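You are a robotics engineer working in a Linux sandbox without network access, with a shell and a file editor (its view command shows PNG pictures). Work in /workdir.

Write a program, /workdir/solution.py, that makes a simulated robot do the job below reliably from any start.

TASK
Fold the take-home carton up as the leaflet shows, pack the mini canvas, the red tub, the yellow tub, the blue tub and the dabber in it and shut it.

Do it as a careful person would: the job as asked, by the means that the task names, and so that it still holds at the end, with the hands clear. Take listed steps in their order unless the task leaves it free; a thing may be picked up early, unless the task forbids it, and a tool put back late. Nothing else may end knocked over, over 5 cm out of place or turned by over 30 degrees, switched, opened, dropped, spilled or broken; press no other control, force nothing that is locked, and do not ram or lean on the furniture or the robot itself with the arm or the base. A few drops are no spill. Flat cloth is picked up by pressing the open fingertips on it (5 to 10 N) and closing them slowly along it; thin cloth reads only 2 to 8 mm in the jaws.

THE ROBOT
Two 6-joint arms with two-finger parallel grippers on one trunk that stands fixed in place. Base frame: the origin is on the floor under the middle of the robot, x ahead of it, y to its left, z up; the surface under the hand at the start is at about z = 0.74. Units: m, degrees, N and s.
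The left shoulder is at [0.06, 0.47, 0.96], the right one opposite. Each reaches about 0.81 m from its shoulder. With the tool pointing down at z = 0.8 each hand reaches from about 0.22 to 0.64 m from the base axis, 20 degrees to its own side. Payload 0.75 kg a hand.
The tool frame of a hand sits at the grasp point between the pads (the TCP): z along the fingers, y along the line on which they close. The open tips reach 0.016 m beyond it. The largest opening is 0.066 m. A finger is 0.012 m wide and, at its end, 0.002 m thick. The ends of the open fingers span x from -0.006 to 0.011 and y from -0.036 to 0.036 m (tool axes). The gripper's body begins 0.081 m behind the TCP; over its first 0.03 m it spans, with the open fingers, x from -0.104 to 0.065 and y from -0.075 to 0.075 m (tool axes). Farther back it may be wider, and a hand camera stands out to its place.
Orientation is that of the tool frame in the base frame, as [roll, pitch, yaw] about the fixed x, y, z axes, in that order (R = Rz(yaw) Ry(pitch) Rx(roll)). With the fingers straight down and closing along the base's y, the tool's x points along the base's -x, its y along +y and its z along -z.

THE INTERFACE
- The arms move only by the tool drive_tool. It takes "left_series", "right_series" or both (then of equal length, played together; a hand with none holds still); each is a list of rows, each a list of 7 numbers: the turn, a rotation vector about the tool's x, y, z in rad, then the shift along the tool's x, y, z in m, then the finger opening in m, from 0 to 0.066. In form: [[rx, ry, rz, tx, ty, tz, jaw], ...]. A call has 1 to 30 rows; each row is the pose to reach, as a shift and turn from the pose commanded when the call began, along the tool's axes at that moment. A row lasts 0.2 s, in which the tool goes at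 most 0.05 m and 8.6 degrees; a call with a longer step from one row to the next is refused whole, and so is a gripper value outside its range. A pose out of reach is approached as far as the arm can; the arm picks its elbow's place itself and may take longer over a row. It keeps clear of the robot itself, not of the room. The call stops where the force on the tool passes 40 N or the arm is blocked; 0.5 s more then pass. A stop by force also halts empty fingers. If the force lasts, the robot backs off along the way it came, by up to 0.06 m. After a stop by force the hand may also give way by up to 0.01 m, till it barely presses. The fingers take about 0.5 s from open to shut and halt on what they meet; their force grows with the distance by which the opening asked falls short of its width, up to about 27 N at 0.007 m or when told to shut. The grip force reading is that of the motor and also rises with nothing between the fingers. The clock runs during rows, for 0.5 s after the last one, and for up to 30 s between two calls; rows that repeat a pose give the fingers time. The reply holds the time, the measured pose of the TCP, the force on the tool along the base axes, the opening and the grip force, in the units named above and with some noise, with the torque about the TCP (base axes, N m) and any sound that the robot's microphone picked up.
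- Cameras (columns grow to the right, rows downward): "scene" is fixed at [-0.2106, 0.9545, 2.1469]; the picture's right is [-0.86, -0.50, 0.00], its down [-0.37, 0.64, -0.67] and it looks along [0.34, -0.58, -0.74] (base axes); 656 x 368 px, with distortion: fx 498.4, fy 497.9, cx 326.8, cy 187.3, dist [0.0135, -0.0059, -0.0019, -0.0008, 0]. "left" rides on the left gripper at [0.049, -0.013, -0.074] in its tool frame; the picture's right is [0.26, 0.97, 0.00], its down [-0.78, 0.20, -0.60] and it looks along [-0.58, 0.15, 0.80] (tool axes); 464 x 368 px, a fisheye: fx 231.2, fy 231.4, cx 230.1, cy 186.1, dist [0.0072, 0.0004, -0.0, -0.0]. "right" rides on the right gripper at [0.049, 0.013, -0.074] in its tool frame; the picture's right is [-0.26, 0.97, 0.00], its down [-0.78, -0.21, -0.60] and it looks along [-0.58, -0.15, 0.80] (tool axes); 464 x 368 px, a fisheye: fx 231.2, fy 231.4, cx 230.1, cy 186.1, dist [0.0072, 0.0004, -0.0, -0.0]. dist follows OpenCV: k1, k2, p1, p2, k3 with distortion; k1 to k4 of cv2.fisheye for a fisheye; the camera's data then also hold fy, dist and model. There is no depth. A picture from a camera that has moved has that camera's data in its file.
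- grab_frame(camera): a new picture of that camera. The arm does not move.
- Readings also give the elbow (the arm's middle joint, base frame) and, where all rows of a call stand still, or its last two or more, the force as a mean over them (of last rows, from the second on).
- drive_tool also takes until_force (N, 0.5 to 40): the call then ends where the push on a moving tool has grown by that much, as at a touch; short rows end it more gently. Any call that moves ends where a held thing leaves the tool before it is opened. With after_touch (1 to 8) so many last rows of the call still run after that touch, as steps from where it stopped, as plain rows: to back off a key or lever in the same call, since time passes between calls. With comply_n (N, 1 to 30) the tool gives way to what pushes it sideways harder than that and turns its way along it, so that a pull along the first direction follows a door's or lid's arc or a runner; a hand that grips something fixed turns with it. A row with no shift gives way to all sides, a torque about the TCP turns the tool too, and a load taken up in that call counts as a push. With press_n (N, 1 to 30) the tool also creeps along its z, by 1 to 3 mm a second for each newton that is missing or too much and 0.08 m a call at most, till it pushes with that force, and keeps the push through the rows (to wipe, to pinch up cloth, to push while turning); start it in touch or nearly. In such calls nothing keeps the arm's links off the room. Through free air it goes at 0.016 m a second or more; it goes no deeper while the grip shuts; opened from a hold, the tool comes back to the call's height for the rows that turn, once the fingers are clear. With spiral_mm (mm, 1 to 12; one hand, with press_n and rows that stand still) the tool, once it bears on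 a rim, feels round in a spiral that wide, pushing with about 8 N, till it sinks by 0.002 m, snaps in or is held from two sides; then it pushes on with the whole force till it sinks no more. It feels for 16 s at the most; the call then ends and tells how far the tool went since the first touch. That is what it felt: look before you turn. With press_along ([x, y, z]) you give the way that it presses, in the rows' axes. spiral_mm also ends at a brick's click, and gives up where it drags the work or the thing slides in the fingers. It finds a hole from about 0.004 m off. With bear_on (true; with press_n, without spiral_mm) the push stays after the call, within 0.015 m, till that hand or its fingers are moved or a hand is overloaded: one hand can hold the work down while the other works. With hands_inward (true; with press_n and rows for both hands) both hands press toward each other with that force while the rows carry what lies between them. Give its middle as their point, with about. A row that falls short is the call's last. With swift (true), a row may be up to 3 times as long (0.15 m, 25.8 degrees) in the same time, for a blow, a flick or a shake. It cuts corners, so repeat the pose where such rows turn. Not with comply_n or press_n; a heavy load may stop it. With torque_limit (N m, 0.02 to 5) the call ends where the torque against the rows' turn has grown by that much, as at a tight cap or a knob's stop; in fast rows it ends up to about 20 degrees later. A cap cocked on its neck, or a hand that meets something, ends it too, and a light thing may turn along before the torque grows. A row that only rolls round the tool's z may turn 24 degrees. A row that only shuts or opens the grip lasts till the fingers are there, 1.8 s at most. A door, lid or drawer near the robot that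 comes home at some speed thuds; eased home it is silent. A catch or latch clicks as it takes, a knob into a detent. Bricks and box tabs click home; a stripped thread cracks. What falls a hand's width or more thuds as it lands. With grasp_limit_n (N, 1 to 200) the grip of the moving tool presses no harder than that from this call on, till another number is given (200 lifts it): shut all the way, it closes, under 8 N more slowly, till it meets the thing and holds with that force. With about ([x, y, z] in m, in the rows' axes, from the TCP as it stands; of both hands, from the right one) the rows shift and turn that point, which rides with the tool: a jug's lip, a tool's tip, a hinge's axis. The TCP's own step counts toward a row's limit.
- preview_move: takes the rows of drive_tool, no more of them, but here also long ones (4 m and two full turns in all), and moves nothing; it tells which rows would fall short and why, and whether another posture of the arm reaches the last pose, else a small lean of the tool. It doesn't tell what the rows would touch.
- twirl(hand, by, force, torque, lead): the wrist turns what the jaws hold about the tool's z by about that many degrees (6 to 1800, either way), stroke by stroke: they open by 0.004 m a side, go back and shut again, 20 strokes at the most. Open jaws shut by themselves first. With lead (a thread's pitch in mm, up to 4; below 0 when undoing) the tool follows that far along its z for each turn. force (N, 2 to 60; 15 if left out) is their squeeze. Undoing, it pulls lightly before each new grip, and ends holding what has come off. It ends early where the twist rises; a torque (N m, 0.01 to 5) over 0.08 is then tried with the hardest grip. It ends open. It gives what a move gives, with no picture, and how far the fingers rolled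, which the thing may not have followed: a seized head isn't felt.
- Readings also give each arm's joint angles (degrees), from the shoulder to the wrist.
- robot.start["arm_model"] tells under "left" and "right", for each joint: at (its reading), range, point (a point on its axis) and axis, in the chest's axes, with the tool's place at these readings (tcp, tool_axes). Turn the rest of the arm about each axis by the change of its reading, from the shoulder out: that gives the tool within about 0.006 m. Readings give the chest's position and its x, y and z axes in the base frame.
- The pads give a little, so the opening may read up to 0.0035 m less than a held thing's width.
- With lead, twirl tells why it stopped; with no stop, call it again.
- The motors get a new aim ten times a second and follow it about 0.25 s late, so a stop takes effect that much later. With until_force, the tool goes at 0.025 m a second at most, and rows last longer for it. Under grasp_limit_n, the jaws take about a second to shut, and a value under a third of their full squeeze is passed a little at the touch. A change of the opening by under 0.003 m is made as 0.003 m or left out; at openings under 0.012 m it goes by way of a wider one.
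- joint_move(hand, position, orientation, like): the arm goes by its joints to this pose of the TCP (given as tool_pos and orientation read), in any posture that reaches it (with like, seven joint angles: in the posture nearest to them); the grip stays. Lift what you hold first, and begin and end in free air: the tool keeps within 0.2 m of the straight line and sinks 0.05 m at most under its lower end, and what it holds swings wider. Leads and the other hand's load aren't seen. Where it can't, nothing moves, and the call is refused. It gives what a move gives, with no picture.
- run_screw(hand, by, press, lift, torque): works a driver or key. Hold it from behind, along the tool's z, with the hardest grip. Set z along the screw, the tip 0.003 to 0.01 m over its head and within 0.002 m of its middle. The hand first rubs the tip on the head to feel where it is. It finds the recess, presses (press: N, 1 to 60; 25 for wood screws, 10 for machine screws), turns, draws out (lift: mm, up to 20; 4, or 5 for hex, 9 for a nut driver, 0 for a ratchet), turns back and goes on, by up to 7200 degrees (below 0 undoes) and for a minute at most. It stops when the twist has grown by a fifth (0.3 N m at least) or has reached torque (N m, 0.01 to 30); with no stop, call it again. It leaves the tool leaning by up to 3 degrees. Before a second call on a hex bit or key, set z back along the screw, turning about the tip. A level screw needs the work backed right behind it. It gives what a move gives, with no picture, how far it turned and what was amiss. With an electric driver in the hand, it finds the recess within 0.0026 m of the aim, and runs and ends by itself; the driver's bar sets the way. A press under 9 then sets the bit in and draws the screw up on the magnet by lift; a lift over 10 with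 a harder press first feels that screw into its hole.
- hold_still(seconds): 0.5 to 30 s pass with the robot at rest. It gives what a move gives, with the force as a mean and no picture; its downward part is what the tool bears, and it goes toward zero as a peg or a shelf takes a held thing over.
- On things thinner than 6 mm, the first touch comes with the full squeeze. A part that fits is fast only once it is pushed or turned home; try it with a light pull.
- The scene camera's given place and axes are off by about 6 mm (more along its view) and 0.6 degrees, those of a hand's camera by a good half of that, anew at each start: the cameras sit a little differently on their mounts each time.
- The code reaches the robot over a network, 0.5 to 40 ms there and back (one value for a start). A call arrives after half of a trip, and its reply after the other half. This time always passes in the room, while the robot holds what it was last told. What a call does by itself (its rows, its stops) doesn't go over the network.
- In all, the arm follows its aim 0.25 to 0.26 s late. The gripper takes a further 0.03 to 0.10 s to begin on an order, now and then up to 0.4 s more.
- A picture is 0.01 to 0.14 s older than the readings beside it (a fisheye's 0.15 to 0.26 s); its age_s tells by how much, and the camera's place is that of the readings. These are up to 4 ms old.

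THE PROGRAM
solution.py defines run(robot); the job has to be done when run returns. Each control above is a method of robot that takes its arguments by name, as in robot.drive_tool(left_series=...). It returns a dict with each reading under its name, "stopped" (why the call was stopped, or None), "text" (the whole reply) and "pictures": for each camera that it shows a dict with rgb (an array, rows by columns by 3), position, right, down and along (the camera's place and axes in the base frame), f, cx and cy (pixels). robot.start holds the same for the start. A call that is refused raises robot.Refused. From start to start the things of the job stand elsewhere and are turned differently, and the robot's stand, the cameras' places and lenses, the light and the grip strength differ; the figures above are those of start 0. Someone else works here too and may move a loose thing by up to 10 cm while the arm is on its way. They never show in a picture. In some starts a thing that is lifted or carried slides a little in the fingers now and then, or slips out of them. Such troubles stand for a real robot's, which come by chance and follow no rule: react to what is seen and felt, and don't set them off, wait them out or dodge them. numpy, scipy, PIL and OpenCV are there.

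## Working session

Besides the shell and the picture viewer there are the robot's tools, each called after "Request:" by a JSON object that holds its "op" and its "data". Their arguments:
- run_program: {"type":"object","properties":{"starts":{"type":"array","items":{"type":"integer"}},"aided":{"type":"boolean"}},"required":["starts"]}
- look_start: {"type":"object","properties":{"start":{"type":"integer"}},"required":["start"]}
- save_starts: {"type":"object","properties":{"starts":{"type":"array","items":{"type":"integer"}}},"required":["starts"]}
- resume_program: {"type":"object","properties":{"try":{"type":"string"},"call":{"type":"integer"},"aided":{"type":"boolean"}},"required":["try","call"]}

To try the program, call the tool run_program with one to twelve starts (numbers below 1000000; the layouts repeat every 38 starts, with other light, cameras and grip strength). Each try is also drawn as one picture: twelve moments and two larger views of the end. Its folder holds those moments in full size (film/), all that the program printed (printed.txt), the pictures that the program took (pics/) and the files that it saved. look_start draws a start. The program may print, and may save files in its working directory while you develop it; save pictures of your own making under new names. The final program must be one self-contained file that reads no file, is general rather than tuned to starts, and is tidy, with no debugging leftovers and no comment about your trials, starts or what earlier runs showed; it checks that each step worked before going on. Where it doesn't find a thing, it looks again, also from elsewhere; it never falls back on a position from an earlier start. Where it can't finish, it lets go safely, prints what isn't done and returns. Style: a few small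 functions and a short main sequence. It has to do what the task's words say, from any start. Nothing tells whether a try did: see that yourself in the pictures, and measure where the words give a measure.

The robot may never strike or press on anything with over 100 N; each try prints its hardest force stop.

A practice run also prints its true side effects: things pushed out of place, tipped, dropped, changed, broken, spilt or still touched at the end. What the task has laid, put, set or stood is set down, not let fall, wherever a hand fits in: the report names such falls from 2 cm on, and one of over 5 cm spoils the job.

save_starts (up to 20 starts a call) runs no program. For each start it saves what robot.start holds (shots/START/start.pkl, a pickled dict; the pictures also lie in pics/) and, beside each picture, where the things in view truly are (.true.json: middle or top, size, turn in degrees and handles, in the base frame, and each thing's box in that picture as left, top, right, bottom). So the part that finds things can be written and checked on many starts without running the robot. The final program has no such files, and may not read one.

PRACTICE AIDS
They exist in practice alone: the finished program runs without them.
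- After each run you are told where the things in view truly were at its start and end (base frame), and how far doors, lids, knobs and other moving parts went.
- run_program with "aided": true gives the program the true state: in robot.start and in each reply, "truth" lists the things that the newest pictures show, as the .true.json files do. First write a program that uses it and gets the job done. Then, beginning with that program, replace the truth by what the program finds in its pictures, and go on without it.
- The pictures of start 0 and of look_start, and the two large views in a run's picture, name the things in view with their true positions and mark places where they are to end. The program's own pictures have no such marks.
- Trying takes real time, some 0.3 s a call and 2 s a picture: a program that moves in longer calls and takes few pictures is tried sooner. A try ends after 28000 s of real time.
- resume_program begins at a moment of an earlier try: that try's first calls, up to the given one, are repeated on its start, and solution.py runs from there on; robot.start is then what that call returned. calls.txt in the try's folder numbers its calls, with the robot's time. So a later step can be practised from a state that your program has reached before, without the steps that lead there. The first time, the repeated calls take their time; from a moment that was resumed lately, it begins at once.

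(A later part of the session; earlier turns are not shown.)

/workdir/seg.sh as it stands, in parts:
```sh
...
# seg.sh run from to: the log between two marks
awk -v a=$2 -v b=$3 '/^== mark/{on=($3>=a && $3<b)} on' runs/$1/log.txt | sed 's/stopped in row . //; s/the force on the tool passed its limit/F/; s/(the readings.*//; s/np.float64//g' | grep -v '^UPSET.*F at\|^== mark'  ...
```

Request:
{"op": "run_program", "data": {"starts": [6,9,10,12,15,17,18,19,3,14,39,49], "aided": true}}

```text
start 6: the program ran to its end; ended at 913 s after 713 calls; force stops 0; side effects: none; picture: runs/045_start6/film.png
truly, at the start (base frame, m): take-home carton middle [0.449, -0.066, 0.741], turned -17.0 degrees; mini canvas middle [0.516, -0.457, 0.754], turned 175.0 degrees; take-home carton inside top [0.449, -0.064, 0.743], turned -17.0 degrees; red tub middle [0.5, 0.515, 0.756], turned 167.0 degrees; yellow tub middle [0.483, 0.445, 0.756], turned -153.0 degrees; blue tub middle [0.467, 0.375, 0.756], turned -113.0 degrees; dabber middle [0.531, -0.343, 0.754], turned -95.0 degrees; take-home carton left lid wing middle [0.419, 0.194, 0.741], turned to 0.0 degrees (shut 90.0, open 0.0); take-home carton left front ear middle [0.302, -0.149, 0.741], turned to -0.0 degrees (shut 90.0, open 0.0); take-home carton left side middle [0.338, -0.032, 0.741], turned to 0.0 degrees (shut 90.0, open 0.0); take-home carton front wall middle [0.413, -0.181, 0.741], turned to -0.0 degrees (shut 90.0, open 0.0); take-home carton left back ear middle [0.374, 0.083, 0.741], turned to 0.0 degrees (shut 90.0, open 0.0); take-home carton wall top middle [0.405, -0.208, 0.741], turned to -0.0 degrees (shut 90.0, open 0.0); take-home carton inner wall middle [0.397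, -0.233, 0.741], turned to 0.0 degrees (shut 90.0, open 0.0); take-home carton lid middle [0.519, 0.16, 0.741], turned to 0.0 degrees (shut 90.0, open 0.0); take-home carton lid flap middle [0.552, 0.266, 0.741], turned to 0.0 degrees (shut 90.0, open 0.0)
truly, at the end (base frame, m): take-home carton inside top [0.388, -0.086, 0.743], turned 3.0 degrees; take-home carton wall top middle [0.393, -0.181, 0.79], turned to 82.1 degrees (shut 90.0, open 0.0); take-home carton left front ear middle [0.33, -0.184, 0.766], turned to 89.6 degrees (shut 90.0, open 0.0); take-home carton front wall middle [0.393, -0.184, 0.766], turned to 89.5 degrees (shut 90.0, open 0.0); take-home carton inner wall middle [0.392, -0.177, 0.767], turned to 96.9 degrees (shut 90.0, open 0.0); tub board middle [0.494, 0.439, 0.749], turned 167.0 degrees; canvas board middle [0.523, -0.401, 0.749], turned 175.0 degrees; take-home carton left side middle [0.296, -0.092, 0.766], turned to 89.6 degrees (shut 90.0, open 0.0); take-home carton left lid wing middle [0.302, -0.087, 0.767], turned to 93.9 degrees (shut 90.0, open 0.0); take-home carton lid middle [0.387, -0.08, 0.786], turned to 94.5 degrees (shut 90.0, open 0.0); take-home carton right side middle [0.479, -0.082, 0.766], turned to 89.6 degrees (shut 90.0, open 0.0); take-home carton back wall middle [0.382, 0.01, 0.766], turned to 87.5 degrees (shut 90.0, open 0.0); take-home carton left back ear middle [0.318, 0.002, 0.766], turned to 89.7 degrees (shut 90.0, open 0.0)
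truly, parts that move: take-home carton left lid wing turns from 90 (shut) to 0 (open) degrees: 0 at the start, 0 to 172 on the way, 93.9 at the end; take-home carton left front ear turns from 90 (shut) to 0 (open) degrees: -0 at the start, -14.4 to 136.7 on the way, 89.6 at the end; take-home carton left side turns from 90 (shut) to 0 (open) degrees: 0 at the start, 0 to 141.4 on the way, 89.6 at the end; take-home carton front wall turns from 90 (shut) to 0 (open) degrees: -0 at the start, -0 to 93.1 on the way, 89.5 at the end; take-home carton left back ear turns from 90 (shut) to 0 (open) degrees: 0 at the start, -14.4 to 172 on the way, 89.7 at the end; take-home carton wall top turns from 90 (shut) to 0 (open) degrees: -0 at the start, -0 to 102.5 on the way, 82.1 at the end; take-home carton inner wall turns from 90 (shut) to 0 (open) degrees: 0 at the start, 0 to 100.1 on the way, 96.9 at the end; take-home carton lid turns from 90 (shut) to 0 (open) degrees: 0 at the start, -2.1 to 94.5 on the way, 94.5 at the end

start 9: the program ran to its end; ended at 918 s after 741 calls; force stops 1, the hardest at 40 N; side effects: none; picture: runs/045_start9/film.png
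truly, at the start (base frame, m): take-home carton middle [0.422, -0.07, 0.741], turned 35.0 degrees; mini canvas middle [0.543, -0.386, 0.754], turned -89.0 degrees; take-home carton inside top [0.421, -0.069, 0.743], turned 35.0 degrees; red tub middle [0.356, 0.432, 0.756], turned -88.0 degrees; yellow tub middle [0.428, 0.434, 0.756], turned -48.0 degrees; blue tub middle [0.5, 0.437, 0.756], turned -8.0 degrees; dabber middle [0.427, -0.383, 0.754], turned 1.0 degrees; take-home carton left side middle [0.327, -0.136, 0.741], turned to 0.0 degrees (shut 90.0, open 0.0); take-home carton left front ear middle [0.397, -0.236, 0.741], turned to 0.0 degrees (shut 90.0, open 0.0); take-home carton front wall middle [0.491, -0.169, 0.741], turned to -0.0 degrees (shut 90.0, open 0.0); take-home carton wall top middle [0.506, -0.191, 0.741], turned to -0.0 degrees (shut 90.0, open 0.0); take-home carton inner wall middle [0.522, -0.214, 0.741], turned to -0.0 degrees (shut 90.0, open 0.0); take-home carton left back ear middle [0.258, -0.037, 0.741], turned to 0.0 degrees (shut 90.0, open 0.0); take-home carton back wall middle [0.353, 0.029, 0.741], turned to -0.0 degrees (shut 90.0, open 0.0); take-home carton right side middle [0.517, -0.004, 0.741], turned to -0.0 degrees (shut 90.0, open 0.0); take-home carton right front ear middle [0.586, -0.104, 0.741], turned to -0.0 degrees (shut 90.0, open 0.0)
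truly, at the end (base frame, m): take-home carton inside top [0.352, -0.079, 0.743], turned -7.0 degrees; take-home carton wall top middle [0.34, -0.174, 0.79], turned to 82.0 degrees (shut 90.0, open 0.0); take-home carton front wall middle [0.339, -0.177, 0.766], turned to 89.5 degrees (shut 90.0, open 0.0); take-home carton inner wall middle [0.34, -0.17, 0.767], turned to 97.0 degrees (shut 90.0, open 0.0); take-home carton lid flap middle [0.341, -0.165, 0.765], turned to 85.8 degrees (shut 90.0, open 0.0); tub board middle [0.436, 0.443, 0.749], turned -88.0 degrees; canvas board middle [0.483, -0.401, 0.749], turned -84.0 degrees; take-home carton lid middle [0.353, -0.074, 0.787], turned to 93.9 degrees (shut 90.0, open 0.0); take-home carton left side middle [0.261, -0.069, 0.766], turned to 89.4 degrees (shut 90.0, open 0.0); take-home carton left lid wing middle [0.268, -0.066, 0.768], turned to 95.2 degrees (shut 90.0, open 0.0); take-home carton right side middle [0.443, -0.093, 0.766], turned to 89.4 degrees (shut 90.0, open 0.0); take-home carton left back ear middle [0.299, 0.02, 0.766], turned to 89.7 degrees (shut 90.0, open 0.0); take-home carton back wall middle [0.364, 0.016, 0.766], turned to 87.5 degrees (shut 90.0, open 0.0)
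truly, parts that move: take-home carton left side turns from 90 (shut) to 0 (open) degrees: 0 at the start, 0 to 145.1 on the way, 89.4 at the end; take-home carton left front ear turns from 90 (shut) to 0 (open) degrees: 0 at the start, -24.4 to 140.2 on the way, 89.6 at the end; take-home carton front wall turns from 90 (shut) to 0 (open) degrees: -0 at the start, -0 to 93.4 on the way, 89.5 at the end; take-home carton wall top turns from 90 (shut) to 0 (open) degrees: -0 at the start, -0 to 101.7 on the way, 82 at the end; take-home carton inner wall turns from 90 (shut) to 0 (open) degrees: -0 at the start, -1.4 to 106.9 on the way, 97 at the end; take-home carton left back ear turns from 90 (shut) to 0 (open) degrees: 0 at the start, -24.4 to 172 on the way, 89.7 at the end; take-home carton back wall turns from 90 (shut) to 0 (open) degrees: -0 at the start, -0.1 to 90.8 on the way, 87.5 at the end; take-home carton right side turns from 90 (shut) to 0 (open) degrees: -0 at the start, -0 to 137.4 on the way, 89.4 at the end

start 10: the program ran to its end; ended at 864 s after 703 calls; force stops 0; side effects: none; picture: runs/045_start10/film.png
truly, at the start (base frame, m): take-home carton middle [0.393, -0.104, 0.741], turned 13.0 degrees; mini canvas middle [0.592, -0.386, 0.754], turned -63.0 degrees; take-home carton inside top [0.392, -0.102, 0.743], turned 13.0 degrees; red tub middle [0.482, 0.366, 0.756], turned -94.0 degrees; yellow tub middle [0.553, 0.362, 0.756], turned -54.0 degrees; blue tub middle [0.625, 0.357, 0.756], turned -14.0 degrees; dabber middle [0.488, -0.434, 0.754], turned 27.0 degrees; take-home carton lid flap middle [0.312, 0.234, 0.741], turned to 0.0 degrees (shut 90.0, open 0.0); take-home carton lid middle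 [0.338, 0.126, 0.741], turned to -0.0 degrees (shut 90.0, open 0.0); take-home carton right lid wing middle [0.44, 0.154, 0.741], turned to 0.0 degrees (shut 90.0, open 0.0); take-home carton left side middle [0.28, -0.131, 0.741], turned to 0.0 degrees (shut 90.0, open 0.0); take-home carton left lid wing middle [0.234, 0.104, 0.741], turned to 0.0 degrees (shut 90.0, open 0.0); take-home carton left front ear middle [0.309, -0.25, 0.741], turned to -0.0 degrees (shut 90.0, open 0.0); take-home carton back wall middle [0.364, 0.014, 0.741], turned to -0.0 degrees (shut 90.0, open 0.0); take-home carton right back ear middle [0.477, 0.04, 0.741], turned to 0.0 degrees (shut 90.0, open 0.0); take-home carton front wall middle [0.421, -0.221, 0.741], turned to -0.0 degrees (shut 90.0, open 0.0)
truly, at the end (base frame, m): take-home carton inside top [0.392, -0.088, 0.743], turned 1.0 degrees; take-home carton wall top middle [0.394, -0.183, 0.79], turned to 82.0 degrees (shut 90.0, open 0.0); take-home carton front wall middle [0.394, -0.186, 0.766], turned to 89.5 degrees (shut 90.0, open 0.0); take-home carton inner wall middle [0.394, -0.179, 0.767], turned to 97.1 degrees (shut 90.0, open 0.0); canvas board middle [0.538, -0.414, 0.749], turned -63.0 degrees; take-home carton left side middle [0.301, -0.091, 0.766], turned to 90.1 degrees (shut 90.0, open 0.0); take-home carton left lid wing middle [0.306, -0.087, 0.767], turned to 94.3 degrees (shut 90.0, open 0.0); take-home carton lid middle [0.392, -0.082, 0.786], turned to 94.5 degrees (shut 90.0, open 0.0); tub board middle [0.562, 0.369, 0.749], turned -94.0 degrees; take-home carton right side middle [0.484, -0.088, 0.766], turned to 89.6 degrees (shut 90.0, open 0.0); take-home carton left back ear middle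 [0.326, 0.003, 0.765], turned to 89.4 degrees (shut 90.0, open 0.0); take-home carton back wall middle [0.39, 0.008, 0.766], turned to 87.5 degrees (shut 90.0, open 0.0)
truly, parts that move: take-home carton lid flap turns from 90 (shut) to 0 (open) degrees: 0 at the start, 0 to 121.2 on the way, 85.2 at the end; take-home carton lid turns from 90 (shut) to 0 (open) degrees: -0 at the start, -2 to 94.5 on the way, 94.5 at the end; take-home carton right lid wing turns from 90 (shut) to 0 (open) degrees: 0 at the start, 0 to 172 on the way, 95.6 at the end; take-home carton left side turns from 90 (shut) to 0 (open) degrees: 0 at the start, 0 to 143.6 on the way, 90.1 at the end; take-home carton left lid wing turns from 90 (shut) to 0 (open) degrees: 0 at the start, 0 to 172 on the way, 94.3 at the end; take-home carton left front ear turns from 90 (shut) to 0 (open) degrees: -0 at the start, -20.4 to 138.6 on the way, 89.6 at the end; take-home carton back wall turns from 90 (shut) to 0 (open) degrees: -0 at the start, -0.2 to 90.8 on the way, 87.5 at the end; take-home carton right back ear turns from 90 (shut) to 0 (open) degrees: 0 at the start, -9.3 to 172 on the way, 89.6 at the end

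start 12: the program ran to its end; ended at 1321 s after 1076 calls; force stops 12, the hardest at 45 N; side effects: none; picture: runs/045_start12/film.png
truly, at the start (base frame, m): take-home carton middle [0.402, -0.095, 0.741], turned 15.0 degrees; mini canvas middle [0.394, -0.395, 0.754], turned 9.0 degrees; take-home carton inside top [0.401, -0.093, 0.743], turned 15.0 degrees; red tub middle [0.346, 0.372, 0.756], turned -106.0 degrees; yellow tub middle [0.415, 0.352, 0.756], turned -66.0 degrees; blue tub middle [0.484, 0.333, 0.756], turned -26.0 degrees; dabber middle [0.407, -0.509, 0.754], turned 99.0 degrees; take-home carton lid middle [0.342, 0.134, 0.741], turned to -0.0 degrees (shut 90.0, open 0.0); take-home carton left lid wing middle [0.239, 0.11, 0.741], turned to 0.0 degrees (shut 90.0, open 0.0); take-home carton back wall middle [0.371, 0.022, 0.741], turned to -0.0 degrees (shut 90.0, open 0.0); take-home carton lid flap middle [0.314, 0.241, 0.741], turned to 0.0 degrees (shut 90.0, open 0.0); take-home carton right lid wing middle [0.444, 0.163, 0.741], turned to 0.0 degrees (shut 90.0, open 0.0); take-home carton left back ear middle [0.26, -0.008, 0.741], turned to 0.0 degrees (shut 90.0, open 0.0); take-home carton right back ear middle [0.483, 0.05, 0.741], turned to 0.0 degrees (shut 90.0, open 0.0); take-home carton left side middle [0.29, -0.124, 0.741], turned to 0.0 degrees (shut 90.0, open 0.0); take-home carton left front ear middle [0.321, -0.243, 0.741], turned to -0.0 degrees (shut 90.0, open 0.0)
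truly, at the end (base frame, m): take-home carton inside top [0.381, -0.096, 0.743], turned 2.0 degrees; take-home carton wall top middle [0.385, -0.191, 0.789], turned to 94.2 degrees (shut 90.0, open 0.0); take-home carton front wall middle [0.385, -0.194, 0.766], turned to 89.4 degrees (shut 90.0, open 0.0); take-home carton inner wall middle [0.384, -0.187, 0.765], turned to 84.9 degrees (shut 90.0, open 0.0); take-home carton lid flap middle [0.384, -0.182, 0.763], turned to 85.2 degrees (shut 90.0, open 0.0); canvas board middle [0.385, -0.479, 0.749], turned 17.0 degrees; tub board middle [0.464, 0.333, 0.749], turned -105.0 degrees; take-home carton left side middle [0.29, -0.101, 0.766], turned to 91.5 degrees (shut 90.0, open 0.0); take-home carton lid middle [0.38, -0.09, 0.786], turned to 94.5 degrees (shut 90.0, open 0.0); take-home carton left lid wing middle [0.295, -0.096, 0.767], turned to 95.3 degrees (shut 90.0, open 0.0); take-home carton right side middle [0.472, -0.094, 0.766], turned to 90.1 degrees (shut 90.0, open 0.0); take-home carton left back ear middle [0.313, -0.007, 0.765], turned to 89.5 degrees (shut 90.0, open 0.0); take-home carton back wall middle [0.377, 0.0, 0.766], turned to 87.5 degrees (shut 90.0, open 0.0)
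truly, parts that move: take-home carton lid turns from 90 (shut) to 0 (open) degrees: -0 at the start, -2.4 to 94.5 on the way, 94.5 at the end; take-home carton left lid wing turns from 90 (shut) to 0 (open) degrees: 0 at the start, 0 to 172 on the way, 95.3 at the end; take-home carton back wall turns from 90 (shut) to 0 (open) degrees: -0 at the start, -0.3 to 90.8 on the way, 87.5 at the end; take-home carton lid flap turns from 90 (shut) to 0 (open) degrees: 0 at the start, 0 to 125.4 on the way, 85.2 at the end; take-home carton right lid wing turns from 90 (shut) to 0 (open) degrees: 0 at the start, -0.1 to 172 on the way, 96 at the end; take-home carton left back ear turns from 90 (shut) to 0 (open) degrees: 0 at the start, -43.9 to 172 on the way, 89.5 at the end; take-home carton right back ear turns from 90 (shut) to 0 (open) degrees: 0 at the start, -10.2 to 172 on the way, 97.5 at the end; take-home carton left side turns from 90 (shut) to 0 (open) degrees: 0 at the start, 0 to 150.7 on the way, 91.5 at the end

start 15: the program ran to its end; ended at 929 s after 777 calls; force stops 0; side effects: none; picture: runs/045_start15/film.png
truly, at the start (base frame, m): take-home carton middle [0.418, -0.075, 0.741], turned 2.0 degrees; mini canvas middle [0.511, -0.337, 0.754], turned -70.0 degrees; take-home carton inside top [0.418, -0.073, 0.743], turned 2.0 degrees; red tub middle [0.462, 0.522, 0.756], turned 165.0 degrees; yellow tub middle [0.444, 0.453, 0.756], turned -155.0 degrees; blue tub middle [0.426, 0.383, 0.756], turned -115.0 degrees; dabber middle [0.401, -0.372, 0.754], turned 20.0 degrees; take-home carton left side middle [0.303, -0.08, 0.741], turned to 0.0 degrees (shut 90.0, open 0.0); take-home carton left front ear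 middle [0.308, -0.202, 0.741], turned to -0.0 degrees (shut 90.0, open 0.0); take-home carton left back ear middle [0.298, 0.04, 0.741], turned to 0.0 degrees (shut 90.0, open 0.0); take-home carton front wall middle [0.423, -0.196, 0.741], turned to -0.0 degrees (shut 90.0, open 0.0); take-home carton back wall middle [0.413, 0.046, 0.741], turned to -0.0 degrees (shut 90.0, open 0.0); take-home carton wall top middle [0.424, -0.223, 0.741], turned to -0.0 degrees (shut 90.0, open 0.0); take-home carton inner wall middle [0.425, -0.25, 0.741], turned to 0.0 degrees (shut 90.0, open 0.0); take-home carton right side middle [0.534, -0.07, 0.741], turned to 0.0 degrees (shut 90.0, open 0.0); take-home carton lid flap middle [0.404, 0.272, 0.741], turned to 0.0 degrees (shut 90.0, open 0.0)
truly, at the end (base frame, m): take-home carton middle [0.369, -0.094, 0.741], turned 2.0 degrees; take-home carton inside top [0.369, -0.092, 0.743], turned 2.0 degrees; take-home carton wall top middle [0.372, -0.187, 0.789], turned to 91.0 degrees (shut 90.0, open 0.0); take-home carton left front ear middle [0.309, -0.189, 0.766], turned to 89.6 degrees (shut 90.0, open 0.0); take-home carton front wall middle [0.372, -0.191, 0.766], turned to 89.4 degrees (shut 90.0, open 0.0); take-home carton inner wall middle [0.372, -0.184, 0.766], turned to 88.2 degrees (shut 90.0, open 0.0); canvas board middle [0.457, -0.369, 0.749], turned -73.0 degrees; tub board middle [0.45, 0.443, 0.749], turned 165.0 degrees; take-home carton lid middle [0.369, -0.087, 0.786], turned to 94.1 degrees (shut 90.0, open 0.0); take-home carton left side middle [0.277, -0.097, 0.766], turned to 89.5 degrees (shut 90.0, open 0.0); take-home carton left lid wing middle [0.283, -0.092, 0.767], turned to 94.3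 degrees (shut 90.0, open 0.0); take-home carton right side middle [0.46, -0.091, 0.766], turned to 89.5 degrees (shut 90.0, open 0.0); take-home carton back wall middle [0.366, 0.003, 0.766], turned to 88.0 degrees (shut 90.0, open 0.0); take-home carton left back ear middle [0.301, -0.003, 0.766], turned to 90.1 degrees (shut 90.0, open 0.0)
truly, parts that move: take-home carton left side turns from 90 (shut) to 0 (open) degrees: 0 at the start, 0 to 143.6 on the way, 89.5 at the end; take-home carton left front ear turns from 90 (shut) to 0 (open) degrees: -0 at the start, -20.4 to 137.2 on the way, 89.6 at the end; take-home carton left back ear turns from 90 (shut) to 0 (open) degrees: 0 at the start, -20.4 to 172 on the way, 90.1 at the end; take-home carton front wall turns from 90 (shut) to 0 (open) degrees: -0 at the start, -0 to 92.3 on the way, 89.4 at the end; take-home carton back wall turns from 90 (shut) to 0 (open) degrees: -0 at the start, -0.3 to 91 on the way, 88 at the end; take-home carton wall top turns from 90 (shut) to 0 (open) degrees: -0 at the start, -0.1 to 98.9 on the way, 91 at the end; take-home carton inner wall turns from 90 (shut) to 0 (open) degrees: 0 at the start, 0 to 108.1 on the way, 88.2 at the end; take-home carton right side turns from 90 (shut) to 0 (open) degrees: 0 at the start, 0 to 137.3 on the way, 89.5 at the end

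start 17: the program ran to its end; ended at 814 s after 655 calls; force stops 0; side effects: none; picture: runs/045_start17/film.png
truly, at the start (base frame, m): take-home carton middle [0.426, -0.073, 0.741], turned -15.0 degrees; mini canvas middle [0.581, -0.421, 0.754], turned -121.0 degrees; take-home carton inside top [0.426, -0.072, 0.743], turned -15.0 degrees; red tub middle [0.502, 0.498, 0.756], turned 132.0 degrees; yellow tub middle [0.448, 0.45, 0.756], turned 172.0 degrees; blue tub middle [0.395, 0.402, 0.756], turned -148.0 degrees; dabber middle [0.485, -0.358, 0.754], turned -31.0 degrees; tub board middle [0.448, 0.439, 0.749], turned 132.0 degrees; take-home carton lid flap middle [0.515, 0.262, 0.741], turned to 0.0 degrees (shut 90.0, open 0.0); take-home carton left side middle [0.314, -0.044, 0.741], turned to 0.0 degrees (shut 90.0, open 0.0); take-home carton left front ear middle [0.283, -0.162, 0.741], turned to -0.0 degrees (shut 90.0, open 0.0); take-home carton front wall middle [0.395, -0.19, 0.741], turned to -0.0 degrees (shut 90.0, open 0.0); take-home carton wall top middle [0.388, -0.216, 0.741], turned to -0.0 degrees (shut 90.0, open 0.0); take-home carton inner wall middle [0.381, -0.243, 0.741], turned to 0.0 degrees (shut 90.0, open 0.0); take-home carton left lid wing middle [0.385, 0.185, 0.741], turned to 0.0 degrees (shut 90.0, open 0.0); take-home carton lid middle [0.487, 0.155, 0.741], turned to 0.0 degrees (shut 90.0, open 0.0)
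truly, at the end (base frame, m): take-home carton middle [0.377, -0.085, 0.741], turned 3.0 degrees; take-home carton inside top [0.377, -0.083, 0.743], turned 3.0 degrees; take-home carton wall top middle [0.382, -0.178, 0.79], turned to 82.7 degrees (shut 90.0, open 0.0); take-home carton front wall middle [0.382, -0.182, 0.766], turned to 89.4 degrees (shut 90.0, open 0.0); take-home carton inner wall middle [0.382, -0.174, 0.767], turned to 96.3 degrees (shut 90.0, open 0.0); take-home carton lid flap middle [0.382, -0.17, 0.77], turned to 87.1 degrees (shut 90.0, open 0.0); tub board middle [0.448, 0.439, 0.749], turned 132.0 degrees; canvas board middle [0.528, -0.393, 0.749], turned -119.0 degrees; take-home carton lid middle [0.377, -0.078, 0.79], turned to 92.5 degrees (shut 90.0, open 0.0); take-home carton left lid wing middle [0.292, -0.086, 0.771], turned to 95.7 degrees (shut 90.0, open 0.0); take-home carton left side middle [0.285, -0.09, 0.766], turned to 89.2 degrees (shut 90.0, open 0.0); take-home carton right side middle [0.468, -0.08, 0.766], turned to 91.6 degrees (shut 90.0, open 0.0); take-home carton back wall middle [0.372, 0.013, 0.766], turned to 87.4 degrees (shut 90.0, open 0.0); take-home carton left back ear middle [0.307, 0.005, 0.766], turned to 89.4 degrees (shut 90.0, open 0.0)
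truly, parts that move: take-home carton lid flap turns from 90 (shut) to 0 (open) degrees: 0 at the start, 0 to 120.8 on the way, 87.1 at the end; take-home carton left side turns from 90 (shut) to 0 (open) degrees: 0 at the start, 0 to 142.7 on the way, 89.2 at the end; take-home carton left front ear turns from 90 (shut) to 0 (open) degrees: -0 at the start, -18.1 to 138.3 on the way, 89.6 at the end; take-home carton front wall turns from 90 (shut) to 0 (open) degrees: -0 at the start, -0 to 91.3 on the way, 89.4 at the end; take-home carton wall top turns from 90 (shut) to 0 (open) degrees: -0 at the start, -0 to 105.5 on the way, 82.7 at the end; take-home carton inner wall turns from 90 (shut) to 0 (open) degrees: 0 at the start, 0 to 108.9 on the way, 96.3 at the end; take-home carton left lid wing turns from 90 (shut) to 0 (open) degrees: 0 at the start, 0 to 172 on the way, 95.7 at the end; take-home carton lid turns from 90 (shut) to 0 (open) degrees: 0 at the start, -1.9 to 92.5 on the way, 92.5 at the end

start 18: the program ran to its end; ended at 865 s after 702 calls; force stops 0; side effects: none; picture: runs/045_start18/film.png
truly, at the start (base frame, m): take-home carton middle [0.378, -0.072, 0.741], turned 6.0 degrees; mini canvas middle [0.502, -0.435, 0.754], turned -124.0 degrees; take-home carton inside top [0.378, -0.07, 0.743], turned 6.0 degrees; red tub middle [0.416, 0.445, 0.756], turned -112.0 degrees; yellow tub middle [0.483, 0.418, 0.756], turned -72.0 degrees; blue tub middle [0.549, 0.391, 0.756], turned -32.0 degrees; dabber middle [0.41, -0.366, 0.754], turned -34.0 degrees; take-home carton left side middle [0.263, -0.084, 0.741], turned to -0.0 degrees (shut 90.0, open 0.0); take-home carton lid middle [0.354,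 0.163, 0.741], turned to -0.0 degrees (shut 90.0, open 0.0); take-home carton left lid wing middle [0.248, 0.155, 0.741], turned to 0.0 degrees (shut 90.0, open 0.0); take-home carton back wall middle [0.366, 0.048, 0.741], turned to -0.0 degrees (shut 90.0, open 0.0); take-home carton left back ear middle [0.251, 0.036, 0.741], turned to 0.0 degrees (shut 90.0, open 0.0); take-home carton lid flap middle [0.342, 0.274, 0.741], turned to 0.0 degrees (shut 90.0, open 0.0); take-home carton left front ear middle [0.276, -0.206, 0.741], turned to -0.0 degrees (shut 90.0, open 0.0); take-home carton right lid wing middle [0.458, 0.178, 0.741], turned to 0.0 degrees (shut 90.0, open 0.0); take-home carton front wall middle [0.391, -0.192, 0.741], turned to -0.0 degrees (shut 90.0, open 0.0)
truly, at the end (base frame, m): take-home carton middle [0.379, -0.081, 0.741], turned -1.0 degrees; take-home carton inside top [0.379, -0.08, 0.743], turned -1.0 degrees; take-home carton wall top middle [0.378, -0.175, 0.79], turned to 82.8 degrees (shut 90.0, open 0.0); take-home carton front wall middle [0.378, -0.178, 0.766], turned to 89.4 degrees (shut 90.0, open 0.0); canvas board middle [0.452, -0.402, 0.749], turned -124.0 degrees; take-home carton inner wall middle [0.378, -0.171, 0.767], turned to 96.3 degrees (shut 90.0, open 0.0); tub board middle [0.494, 0.422, 0.749], turned -112.0 degrees; take-home carton lid middle [0.38, -0.074, 0.786], turned to 94.5 degrees (shut 90.0, open 0.0); take-home carton left side middle [0.288, -0.08, 0.766], turned to 90.2 degrees (shut 90.0, open 0.0); take-home carton left lid wing middle [0.294, -0.076, 0.767], turned to 94.8 degrees (shut 90.0, open 0.0); take-home carton right side middle [0.471, -0.082, 0.766], turned to 89.6 degrees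 (shut 90.0, open 0.0); take-home carton left back ear middle [0.316, 0.013, 0.765], turned to 89.4 degrees (shut 90.0, open 0.0); take-home carton back wall middle [0.381, 0.016, 0.766], turned to 87.5 degrees (shut 90.0, open 0.0)
truly, parts that move: take-home carton left side turns from 90 (shut) to 0 (open) degrees: -0 at the start, -0 to 145.8 on the way, 90.2 at the end; take-home carton lid turns from 90 (shut) to 0 (open) degrees: -0 at the start, -2 to 94.5 on the way, 94.5 at the end; take-home carton left lid wing turns from 90 (shut) to 0 (open) degrees: 0 at the start, -0.1 to 172 on the way, 94.8 at the end; take-home carton back wall turns from 90 (shut) to 0 (open) degrees: -0 at the start, -0.4 to 90.9 on the way, 87.5 at the end; take-home carton left back ear turns from 90 (shut) to 0 (open) degrees: 0 at the start, -26.5 to 172 on the way, 89.4 at the end; take-home carton lid flap turns from 90 (shut) to 0 (open) degrees: 0 at the start, 0 to 120.5 on the way, 85.2 at the end; take-home carton left front ear turns from 90 (shut) to 0 (open) degrees: -0 at the start, -26.5 to 140.2 on the way, 89.6 at the end; take-home carton right lid wing turns from 90 (shut) to 0 (open) degrees: 0 at the start, 0 to 172 on the way, 95.7 at the end

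start 19: the program ran to its end; ended at 844 s after 682 calls; force stops 1, the hardest at 40 N; side effects: none; picture: runs/045_start19/film.png
truly, at the start (base frame, m): take-home carton middle [0.436, -0.06, 0.741], turned -1.0 degrees; mini canvas middle [0.614, -0.393, 0.754], turned -74.0 degrees; take-home carton inside top [0.436, -0.059, 0.743], turned -1.0 degrees; red tub middle [0.341, 0.364, 0.756], turned -64.0 degrees; yellow tub middle [0.406, 0.395, 0.756], turned -24.0 degrees; blue tub middle [0.471, 0.427, 0.756], turned 16.0 degrees; dabber middle [0.502, -0.42, 0.754], turned 16.0 degrees; take-home carton left side middle [0.32, -0.059, 0.741], turned to 0.0 degrees (shut 90.0, open 0.0); take-home carton left front ear middle [0.319, -0.182, 0.741], turned to -0.0 degrees (shut 90.0, open 0.0); take-home carton front wall middle [0.434, -0.181, 0.741], turned to -0.0 degrees (shut 90.0, open 0.0); take-home carton left back ear middle [0.322, 0.061, 0.741], turned to 0.0 degrees (shut 90.0, open 0.0); take-home carton left lid wing middle [0.333, 0.18, 0.741], turned to 0.0 degrees (shut 90.0, open 0.0); take-home carton wall top middle [0.434, -0.209, 0.741], turned to -0.0 degrees (shut 90.0, open 0.0); take-home carton back wall middle [0.437, 0.06, 0.741], turned to -0.0 degrees (shut 90.0, open 0.0); take-home carton inner wall middle [0.434, -0.236, 0.741], turned to 0.0 degrees (shut 90.0, open 0.0); take-home carton lid middle [0.439, 0.176, 0.741], turned to 0.0 degrees (shut 90.0, open 0.0)
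truly, at the end (base frame, m): take-home carton middle [0.377, -0.077, 0.741], turned 1.0 degrees; take-home carton inside top [0.377, -0.075, 0.743], turned 1.0 degrees; take-home carton wall top middle [0.378, -0.171, 0.79], turned to 81.6 degrees (shut 90.0, open 0.0); tub board middle [0.419, 0.409, 0.749], turned -63.0 degrees; take-home carton front wall middle [0.378, -0.174, 0.766], turned to 89.5 degrees (shut 90.0, open 0.0); take-home carton inner wall middle [0.378, -0.167, 0.767], turned to 97.5 degrees (shut 90.0, open 0.0); take-home carton lid middle [0.376, -0.07, 0.786], turned to 94.5 degrees (shut 90.0, open 0.0); take-home carton left side middle [0.285, -0.078, 0.766], turned to 89.6 degrees (shut 90.0, open 0.0); take-home carton left lid wing middle [0.291, -0.074, 0.767], turned to 94.8 degrees (shut 90.0, open 0.0); canvas board middle [0.556, -0.41, 0.749], turned -74.0 degrees; take-home carton right side middle [0.468, -0.076, 0.766], turned to 89.6 degrees (shut 90.0, open 0.0); take-home carton back wall middle [0.375, 0.021, 0.766], turned to 87.5 degrees (shut 90.0, open 0.0); take-home carton left back ear middle [0.311, 0.016, 0.766], turned to 89.7 degrees (shut 90.0, open 0.0)
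truly, parts that move: take-home carton left side turns from 90 (shut) to 0 (open) degrees: 0 at the start, 0 to 144.6 on the way, 89.6 at the end; take-home carton left front ear turns from 90 (shut) to 0 (open) degrees: -0 at the start, -23.2 to 138 on the way, 89.6 at the end; take-home carton front wall turns from 90 (shut) to 0 (open) degrees: -0 at the start, -0 to 92.4 on the way, 89.5 at the end; take-home carton left back ear turns from 90 (shut) to 0 (open) degrees: 0 at the start, -23.1 to 172 on the way, 89.7 at the end; take-home carton left lid wing turns from 90 (shut) to 0 (open) degrees: 0 at the start, -0.1 to 172 on the way, 94.8 at the end; take-home carton wall top turns from 90 (shut) to 0 (open) degrees: -0 at the start, -0.1 to 106 on the way, 81.6 at the end; take-home carton back wall turns from 90 (shut) to 0 (open) degrees: -0 at the start, -0.9 to 90.8 on the way, 87.5 at the end; take-home carton inner wall turns from 90 (shut) to 0 (open) degrees: 0 at the start, 0 to 108.2 on the way, 97.5 at the end

start 3: the program ran to its end; ended at 205 s after 168 calls; force stops 1, the hardest at 40 N; side effects: th box right side is still touched; picture: runs/045_start3/film.png
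truly, at the start (base frame, m): take-home carton middle [0.48, -0.109, 0.741], turned -6.0 degrees; mini canvas middle [0.686, -0.398, 0.754], turned -26.0 degrees; take-home carton inside top [0.48, -0.108, 0.743], turned -6.0 degrees; red tub middle [0.441, 0.325, 0.756], turned -79.0 degrees; yellow tub middle [0.511, 0.338, 0.756], turned -39.0 degrees; blue tub middle [0.582, 0.352, 0.756], turned 1.0 degrees; dabber middle [0.632, -0.499, 0.754], turned 64.0 degrees; take-home carton left lid wing middle [0.401, 0.14, 0.741], turned to 0.0 degrees (shut 90.0, open 0.0); take-home carton left front ear middle [0.351, -0.218, 0.741], turned to -0.0 degrees (shut 90.0, open 0.0); take-home carton front wall middle [0.466, -0.229, 0.741], turned to -0.0 degrees (shut 90.0, open 0.0); take-home carton wall top middle [0.463, -0.257, 0.741], turned to -0.0 degrees (shut 90.0, open 0.0); take-home carton left back ear middle [0.378, 0.023, 0.741], turned to 0.0 degrees (shut 90.0, open 0.0); take-home carton inner wall middle [0.46, -0.283, 0.741], turned to 0.0 degrees (shut 90.0, open 0.0); take-home carton left side middle [0.365, -0.097, 0.741], turned to -0.0 degrees (shut 90.0, open 0.0); take-home carton lid middle [0.506, 0.126, 0.741], turned to 0.0 degrees (shut 90.0, open 0.0); take-home carton back wall middle [0.493, 0.011, 0.741], turned to -0.0 degrees (shut 90.0, open 0.0)
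truly, at the end (base frame, m): take-home carton middle [0.349, -0.228, 0.837], turned -81.0 degrees; mini canvas middle [0.686, -0.398, 0.754], turned -26.0 degrees; take-home carton inside top [0.351, -0.227, 0.838], turned -81.0 degrees; red tub middle [0.441, 0.325, 0.756], turned -79.0 degrees; yellow tub middle [0.511, 0.338, 0.756], turned -39.0 degrees; blue tub middle [0.582, 0.352, 0.756], turned 1.0 degrees; dabber middle [0.632, -0.499, 0.754], turned 64.0 degrees; take-home carton right side middle [0.37, -0.303, 0.879], turned to 103.5 degrees (shut 90.0, open 0.0); take-home carton right front ear middle [0.256, -0.316, 0.922], turned to -9.4 degrees (shut 90.0, open 0.0); take-home carton front wall middle [0.236, -0.236, 0.878], turned to 0.0 degrees (shut 90.0, open 0.0); take-home carton wall top middle [0.21, -0.238, 0.887], turned to -0.0 degrees (shut 90.0, open 0.0); take-home carton inner wall middle [0.185, -0.239, 0.896], turned to 0.0 degrees (shut 90.0, open 0.0); take-home carton right back ear middle [0.483, -0.299, 0.841], turned to -9.4 degrees (shut 90.0, open 0.0); take-home carton left side middle [0.331, -0.117, 0.808], turned to -0.9 degrees (shut 90.0, open 0.0); take-home carton left front ear middle [0.216, -0.125, 0.85], turned to -0.0 degrees (shut 90.0, open 0.0); tub board middle [0.518, 0.348, 0.749], turned -79.0 degrees
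truly, parts that move: take-home carton left lid wing turns from 90 (shut) to 0 (open) degrees: 0 at the start, 0 to 0 on the way, 0 at the end; take-home carton left front ear turns from 90 (shut) to 0 (open) degrees: -0 at the start, -0 to -0 on the way, -0 at the end; take-home carton front wall turns from 90 (shut) to 0 (open) degrees: -0 at the start, -0 to 0.2 on the way, 0 at the end; take-home carton wall top turns from 90 (shut) to 0 (open) degrees: -0 at the start, -0 to -0 on the way, -0 at the end; take-home carton left back ear turns from 90 (shut) to 0 (open) degrees: 0 at the start, -0.3 to 11.1 on the way, 1.4 at the end; take-home carton inner wall turns from 90 (shut) to 0 (open) degrees: 0 at the start, 0 to 0 on the way, 0 at the end; take-home carton left side turns from 90 (shut) to 0 (open) degrees: -0 at the start, -2.8 to -0 on the way, -0.9 at the end; take-home carton lid turns from 90 (shut) to 0 (open) degrees: 0 at the start, -0.1 to 4.8 on the way, 4.8 at the end

start 14: the program ran to its end; ended at 1034 s after 831 calls; force stops 2, the hardest at 42 N; side effects: none; picture: runs/045_start14/film.png
truly, at the start (base frame, m): take-home carton middle [0.345, -0.093, 0.741], turned 7.0 degrees; mini canvas middle [0.345, -0.439, 0.754], turned 101.0 degrees; take-home carton inside top [0.344, -0.092, 0.743], turned 7.0 degrees; red tub middle [0.287, 0.366, 0.756], turned -84.0 degrees; yellow tub middle [0.359, 0.374, 0.756], turned -44.0 degrees; blue tub middle [0.43, 0.381, 0.756], turned -4.0 degrees; dabber middle [0.459, -0.423, 0.754], turned -169.0 degrees; take-home carton front wall middle [0.36, -0.213, 0.741], turned to -0.0 degrees (shut 90.0, open 0.0); take-home carton left side middle [0.23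, -0.108, 0.741], turned to 0.0 degrees (shut 90.0, open 0.0); take-home carton wall top middle [0.363, -0.24, 0.741], turned to -0.0 degrees (shut 90.0, open 0.0); take-home carton left front ear middle [0.245, -0.229, 0.741], turned to -0.0 degrees (shut 90.0, open 0.0); take-home carton inner wall middle [0.367, -0.267, 0.741], turned to 0.0 degrees (shut 90.0, open 0.0); take-home carton right side middle [0.459, -0.079, 0.741], turned to 0.0 degrees (shut 90.0, open 0.0); take-home carton lid middle [0.315, 0.141, 0.741], turned to 0.0 degrees (shut 90.0, open 0.0); take-home carton right lid wing middle [0.419, 0.158, 0.741], turned to 0.0 degrees (shut 90.0, open 0.0); take-home carton lid flap middle [0.301, 0.251, 0.741], turned to 0.0 degrees (shut 90.0, open 0.0)
truly, at the end (base frame, m): tub board middle [0.397, 0.373, 0.749], turned -82.0 degrees; canvas board middle [0.404, -0.428, 0.749], turned 101.0 degrees; take-home carton left front ear middle [0.354, -0.181, 0.766], turned to 89.6 degrees (shut 90.0, open 0.0); take-home carton wall top middle [0.416, -0.179, 0.79], turned to 86.6 degrees (shut 90.0, open 0.0); take-home carton front wall middle [0.416, -0.182, 0.766], turned to 89.4 degrees (shut 90.0, open 0.0); take-home carton inner wall middle [0.416, -0.175, 0.766], turned to 92.6 degrees (shut 90.0, open 0.0); take-home carton left side middle [0.322, -0.089, 0.766], turned to 89.5 degrees (shut 90.0, open 0.0); take-home carton left lid wing middle [0.328, -0.084, 0.768], turned to 95.1 degrees (shut 90.0, open 0.0); take-home carton lid middle [0.413, -0.079, 0.786], turned to 94.4 degrees (shut 90.0, open 0.0); take-home carton right side middle [0.505, -0.083, 0.766], turned to 89.5 degrees (shut 90.0, open 0.0); take-home carton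 left back ear middle [0.346, 0.006, 0.766], turned to 89.5 degrees (shut 90.0, open 0.0); take-home carton back wall middle [0.41, 0.012, 0.766], turned to 87.5 degrees (shut 90.0, open 0.0)
truly, parts that move: take-home carton front wall turns from 90 (shut) to 0 (open) degrees: -0 at the start, -0 to 95.1 on the way, 89.4 at the end; take-home carton left side turns from 90 (shut) to 0 (open) degrees: 0 at the start, 0 to 144 on the way, 89.5 at the end; take-home carton wall top turns from 90 (shut) to 0 (open) degrees: -0 at the start, -0.2 to 111.7 on the way, 86.6 at the end; take-home carton left front ear turns from 90 (shut) to 0 (open) degrees: -0 at the start, -21.6 to 143.1 on the way, 89.6 at the end; take-home carton inner wall turns from 90 (shut) to 0 (open) degrees: 0 at the start, -1.4 to 102.1 on the way, 92.6 at the end; take-home carton right side turns from 90 (shut) to 0 (open) degrees: 0 at the start, 0 to 137.7 on the way, 89.5 at the end; take-home carton lid turns from 90 (shut) to 0 (open) degrees: 0 at the start, -0.2 to 94.4 on the way, 94.4 at the end; take-home carton right lid wing turns from 90 (shut) to 0 (open) degrees: 0 at the start, -0.1 to 172 on the way, 96 at the end

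start 39: the program ran to its end; ended at 899 s after 744 calls; force stops 0; side effects: none; picture: runs/045_start39/film.png
truly, at the start (base frame, m): take-home carton middle [0.439, -0.062, 0.741], turned 16.0 degrees; mini canvas middle [0.466, -0.38, 0.754], turned 76.0 degrees; take-home carton inside top [0.439, -0.06, 0.743], turned 16.0 degrees; red tub middle [0.318, 0.373, 0.756], turned -61.0 degrees; yellow tub middle [0.381, 0.409, 0.756], turned -21.0 degrees; blue tub middle [0.443, 0.444, 0.756], turned 19.0 degrees; dabber middle [0.576, -0.412, 0.754], turned 166.0 degrees; take-home carton right lid wing middle [0.477, 0.197, 0.741], turned to 0.0 degrees (shut 90.0, open 0.0); take-home carton lid flap middle [0.346, 0.273, 0.741], turned to 0.0 degrees (shut 90.0, open 0.0); take-home carton lid middle [0.376, 0.166, 0.741], turned to 0.0 degrees (shut 90.0, open 0.0); tub board middle [0.384, 0.42, 0.749], turned -61.0 degrees; take-home carton left side middle [0.328, -0.093, 0.741], turned to 0.0 degrees (shut 90.0, open 0.0); take-home carton left front ear middle [0.361, -0.211, 0.741], turned to -0.0 degrees (shut 90.0, open 0.0); take-home carton right back ear middle [0.518, 0.085, 0.741], turned to 0.0 degrees (shut 90.0, open 0.0); take-home carton front wall middle [0.472, -0.178, 0.741], turned to -0.0 degrees (shut 90.0, open 0.0); take-home carton left lid wing middle [0.273, 0.141, 0.741], turned to 0.0 degrees (shut 90.0, open 0.0)
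truly, at the end (base frame, m): take-home carton middle [0.38, -0.085, 0.741], turned 1.0 degrees; take-home carton inside top [0.38, -0.084, 0.743], turned 1.0 degrees; take-home carton wall top middle [0.381, -0.179, 0.79], turned to 82.4 degrees (shut 90.0, open 0.0); tub board middle [0.412, 0.41, 0.749], turned -60.0 degrees; take-home carton front wall middle [0.381, -0.182, 0.766], turned to 89.4 degrees (shut 90.0, open 0.0); take-home carton lid flap middle [0.381, -0.171, 0.773], turned to 87.7 degrees (shut 90.0, open 0.0); take-home carton inner wall middle [0.381, -0.175, 0.767], turned to 96.6 degrees (shut 90.0, open 0.0); canvas board middle [0.524, -0.385, 0.749], turned 75.0 degrees; take-home carton lid middle [0.38, -0.078, 0.791], turned to 91.8 degrees (shut 90.0, open 0.0); take-home carton left lid wing middle [0.294, -0.083, 0.772], turned to 94.3 degrees (shut 90.0, open 0.0); take-home carton left side middle [0.288, -0.087, 0.766], turned to 89.1 degrees (shut 90.0, open 0.0); take-home carton right side middle [0.472, -0.084, 0.766], turned to 89.1 degrees (shut 90.0, open 0.0); take-home carton back wall middle [0.378, 0.012, 0.766], turned to 87.3 degrees (shut 90.0, open 0.0); take-home carton left back ear middle [0.313, 0.007, 0.766], turned to 89.5 degrees (shut 90.0, open 0.0)
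truly, parts that move: take-home carton right lid wing turns from 90 (shut) to 0 (open) degrees: 0 at the start, 0 to 172 on the way, 95.5 at the end; take-home carton lid flap turns from 90 (shut) to 0 (open) degrees: 0 at the start, 0 to 118.8 on the way, 87.7 at the end; take-home carton lid turns from 90 (shut) to 0 (open) degrees: 0 at the start, -2.1 to 91.8 on the way, 91.8 at the end; take-home carton left side turns from 90 (shut) to 0 (open) degrees: 0 at the start, 0 to 142.3 on the way, 89.1 at the end; take-home carton left front ear turns from 90 (shut) to 0 (open) degrees: -0 at the start, -16.9 to 137.6 on the way, 89.6 at the end; take-home carton right back ear turns from 90 (shut) to 0 (open) degrees: 0 at the start, -12.8 to 172 on the way, 89.5 at the end; take-home carton front wall turns from 90 (shut) to 0 (open) degrees: -0 at the start, -0 to 93.1 on the way, 89.4 at the end; take-home carton left lid wing turns from 90 (shut) to 0 (open) degrees: 0 at the start, 0 to 172 on the way, 94.3 at the end

start 49: the program ran to its end; ended at 823 s after 678 calls; force stops 0; side effects: none; picture: runs/045_start49/film.png
truly, at the start (base frame, m): take-home carton middle [0.391, -0.121, 0.741], turned 0.0 degrees; mini canvas middle [0.353, -0.409, 0.754], turned 57.0 degrees; take-home carton inside top [0.391, -0.119, 0.743], turned 0.0 degrees; red tub middle [0.39, 0.338, 0.756], turned -98.0 degrees; yellow tub middle [0.461, 0.328, 0.756], turned -58.0 degrees; blue tub middle [0.533, 0.318, 0.756], turned -18.0 degrees; dabber middle [0.446, -0.477, 0.754], turned 147.0 degrees; take-home carton left lid wing middle [0.284, 0.118, 0.741], turned to 0.0 degrees (shut 90.0, open 0.0); take-home carton lid middle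 [0.39, 0.115, 0.741], turned to 0.0 degrees (shut 90.0, open 0.0); take-home carton lid flap middle [0.389, 0.226, 0.741], turned to 0.0 degrees (shut 90.0, open 0.0); take-home carton left back ear middle [0.275, -0.001, 0.741], turned to 0.0 degrees (shut 90.0, open 0.0); take-home carton back wall middle [0.39, 0.0, 0.741], turned to -0.0 degrees (shut 90.0, open 0.0); take-home carton left side middle [0.276, -0.122, 0.741], turned to 0.0 degrees (shut 90.0, open 0.0); take-home carton right lid wing middle [0.495, 0.119, 0.741], turned to 0.0 degrees (shut 90.0, open 0.0); take-home carton left front ear middle [0.277, -0.244, 0.741], turned to -0.0 degrees (shut 90.0, open 0.0); take-home carton front wall middle [0.392, -0.242, 0.741], turned to -0.0 degrees (shut 90.0, open 0.0)
truly, at the end (base frame, m): take-home carton inside top [0.409, -0.095, 0.743], turned 1.0 degrees; take-home carton wall top middle [0.41, -0.19, 0.79], turned to 82.9 degrees (shut 90.0, open 0.0); canvas board middle [0.403, -0.442, 0.749], turned 57.0 degrees; tub board middle [0.469, 0.336, 0.749], turned -98.0 degrees; take-home carton front wall middle [0.41, -0.193, 0.766], turned to 89.4 degrees (shut 90.0, open 0.0); take-home carton inner wall middle [0.41, -0.186, 0.767], turned to 96.2 degrees (shut 90.0, open 0.0); take-home carton left side middle [0.317, -0.098, 0.766], turned to 89.6 degrees (shut 90.0, open 0.0); take-home carton left lid wing middle [0.323, -0.094, 0.767], turned to 94.3 degrees (shut 90.0, open 0.0); take-home carton lid middle [0.408, -0.09, 0.786], turned to 94.1 degrees (shut 90.0, open 0.0); take-home carton right side middle [0.5, -0.095, 0.766], turned to 90.5 degrees (shut 90.0, open 0.0); take-home carton left back ear middle [0.342, -0.005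, 0.766], turned to 91.0 degrees (shut 90.0, open 0.0); take-home carton back wall middle [0.407, 0.001, 0.766], turned to 87.9 degrees (shut 90.0, open 0.0)
truly, parts that move: take-home carton left lid wing turns from 90 (shut) to 0 (open) degrees: 0 at the start, -0.1 to 172 on the way, 94.3 at the end; take-home carton lid turns from 90 (shut) to 0 (open) degrees: 0 at the start, -1.2 to 94.1 on the way, 94.1 at the end; take-home carton lid flap turns from 90 (shut) to 0 (open) degrees: 0 at the start, 0 to 120.2 on the way, 85.7 at the end; take-home carton left back ear turns from 90 (shut) to 0 (open) degrees: 0 at the start, -21.1 to 172 on the way, 91 at the end; take-home carton back wall turns from 90 (shut) to 0 (open) degrees: -0 at the start, -1 to 90.8 on the way, 87.9 at the end; take-home carton left side turns from 90 (shut) to 0 (open) degrees: 0 at the start, 0 to 143.9 on the way, 89.6 at the end; take-home carton right lid wing turns from 90 (shut) to 0 (open) degrees: 0 at the start, 0 to 172 on the way, 95.6 at the end; take-home carton left front ear turns from 90 (shut) to 0 (open) degrees: -0 at the start, -21.1 to 139.9 on the way, 89.6 at the end
```

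```bash
cd /workdir; cat runs/045_start3/log.txt | sed 's/np.float64//g' | cut -c1-200 | tail -42
```

```text
 stances front r along 95 lean 15 tilt 0 side -1 score 13.1; back l along -104 lean 0 tilt 0 side -1 score 14.3;
 see 85 rl 0.90 0.89x89 0.90x200 
 see 94 lr 0.93 0.91x134 0.93x246 
  -> 94 t=120 [ 0.43 -0.15] -6
== mark 94 sideR
ACT sideR lift 4.7
 stances sideR r along -15 lean 0 tilt -7 side -1 score 5.5; sideR l along 15 lean -42 tilt 15 side 1 score 5.8;
 see 97 rl 0.95 0.94x136 0.95x301 
 see 101 r 0.95 0.95x136 
 see 104 r 0.93 0.93x121 
 #108 edge | r [109 -17  4] e[-0 -2 0] F[9 -4 8] gap 63.8/6 | hold 30 | sideR=-0 | [0.435, -0.16, 0.741] -6.0 0
 #109 up | r [104 -24  8] e[-3 -9 -10] F[29 7 -4] gap 64.7/9 | hold 32 | sideR=4 | [0.431, -0.162, 0.741] -8.0 0
 #110 up 27 2.2 | r [101 -27 17] e[-3 -11 -9] F[31 7 -3] gap 65.0/9 | hold 31 | sideR=15 | [0.43, -0.163, 0.741] -8.0 0
 #111 up 39 3.7 | r [97 -29 27] e[-2 -13 -8] F[29 6 -1] gap 64.4/8 | hold 35 | sideR=27 | [0.429, -0.164, 0.741] -9.0 0
 #112 up 42 4.8 | r [95 -28 31] e[-2 -13 -6] F[28 4 1] gap 64.4/8 | hold 35 | sideR=32 | [0.429, -0.164, 0.741] -9.0 0
 see 116 r 0.93 0.93x121 
 #120 edge | r [109 -20  4] e[1 -5 0] F[11 -3 12] gap 63.5/6 | hold 26 | sideR=8 | [0.43, -0.164, 0.741] -9.0 0
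 #121 up | r [106 -23  5] e[0 -7 -6] F[25 8 -1] gap 64.4/8 | hold 26 | | [0.429, -0.165, 0.741] -9.0 0
 #122 up 29 1.4 | r [102 -24 17] e[-0 -9 -3] F[24 8 -1] gap 64.1/6 | hold 28 | sideR=24 | [0.428, -0.166, 0.741] -10.0 0
 #123 up 44 1.9 | r [96 -24 27] e[2 -9 -4] F[22 5 0] gap 64.1/6 | hold 25 | sideR=37 | [0.428, -0.166, 0.741] -10.0 0
 #124 up 58 2.8 | r [88 -23 36] e[2 -8 -1] F[19 5 4] gap 63.5/4 | hold 29 | sideR=54 | [0.428, -0.166, 0.741] -10.0 0
 #125 up 73 3.3 | r [65 -19 31] e[-8 -4 -10] F[18 6 -2] gap 63.2/4 | hold 26 | sideR=82 | [0.428, -0.166, 0.741] -10.0 0
 #126 up 93 1.9 | r [52 -18 30] e[-7 -3 -11] F[17 9 -4] gap 63.2/4 | hold 28 | sideR=111 | [0.428, -0.166, 0.741] -10.0 0
 #127 up 98 -0.2 | r [52 -18 30] e[-5 -3 -11] F[15 9 -3] gap 62.9/3 | hold 25 | | [0.428, -0.166, 0.741] -10.0 0
 see 133 lr 0.89 0.93x185 0.89x339 
  -> 133 t=164 [ 0.427 -0.16 ] -10 sideR=62(61)
== mark 133 sideR
ACT sideR lay 8.1
 stances sideR r along -60 lean 8 tilt -10 side -1 score 12.0; sideR l along 60 lean -42 tilt 15 side 1 score 8.1;
 see 136 rl 0.90 0.84x142 0.90x311 
 see 139 r 0.86 0.86x144 
 #142 lay | r [101 -60 44] e[2 -5 8] F[9 3 8] gap 0.0/24 | hold 24 | sideR=78 | [0.429, -0.172, 0.741] -11.0 0
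 #143 lay | r [61 -56 28] e[-3 -1 -1] F[8 2 8] gap 0.0/24 | hold 26 | sideR=137 fearR=-3 bearR=-3 | [0.429, -0.172, 0.741] -12.0 0
 #144 lay | r [62 -55 23] e[2 0 -0] F[7 -0 16] gap 0.0/24 | hold 20 | sideR=142 fearR=-14 bearR=-14 | [0.429, -0.172, 0.741] -12.0 0
 see 150 lr 0.32 0.22x206 0.32x342 bearL-5 sideR-21 fearR-4
UPSET 150 the carton does not look as expected
 see 157 lr 0.40 0.28x85 0.44x209 sideR+5 fearR-4 bearR-4 mm+168 yaw+59
 see 160 lr 0.17 0.11x9 0.17x173 back-8 sideR-8 fearR-4 bearR-4 mm+126 yaw+25
 see 163 lr 0.17 0.15x113 0.18x209 sideR+11 fearR-4 bearR-4 mm+206 yaw+42
 see 166 lr 0.30 0.00x0 0.30x188 back-4 fearR-4 bearR-4 mm+38 yaw+64
GAVEUP the carton can't be made out
== mark 166 end
```

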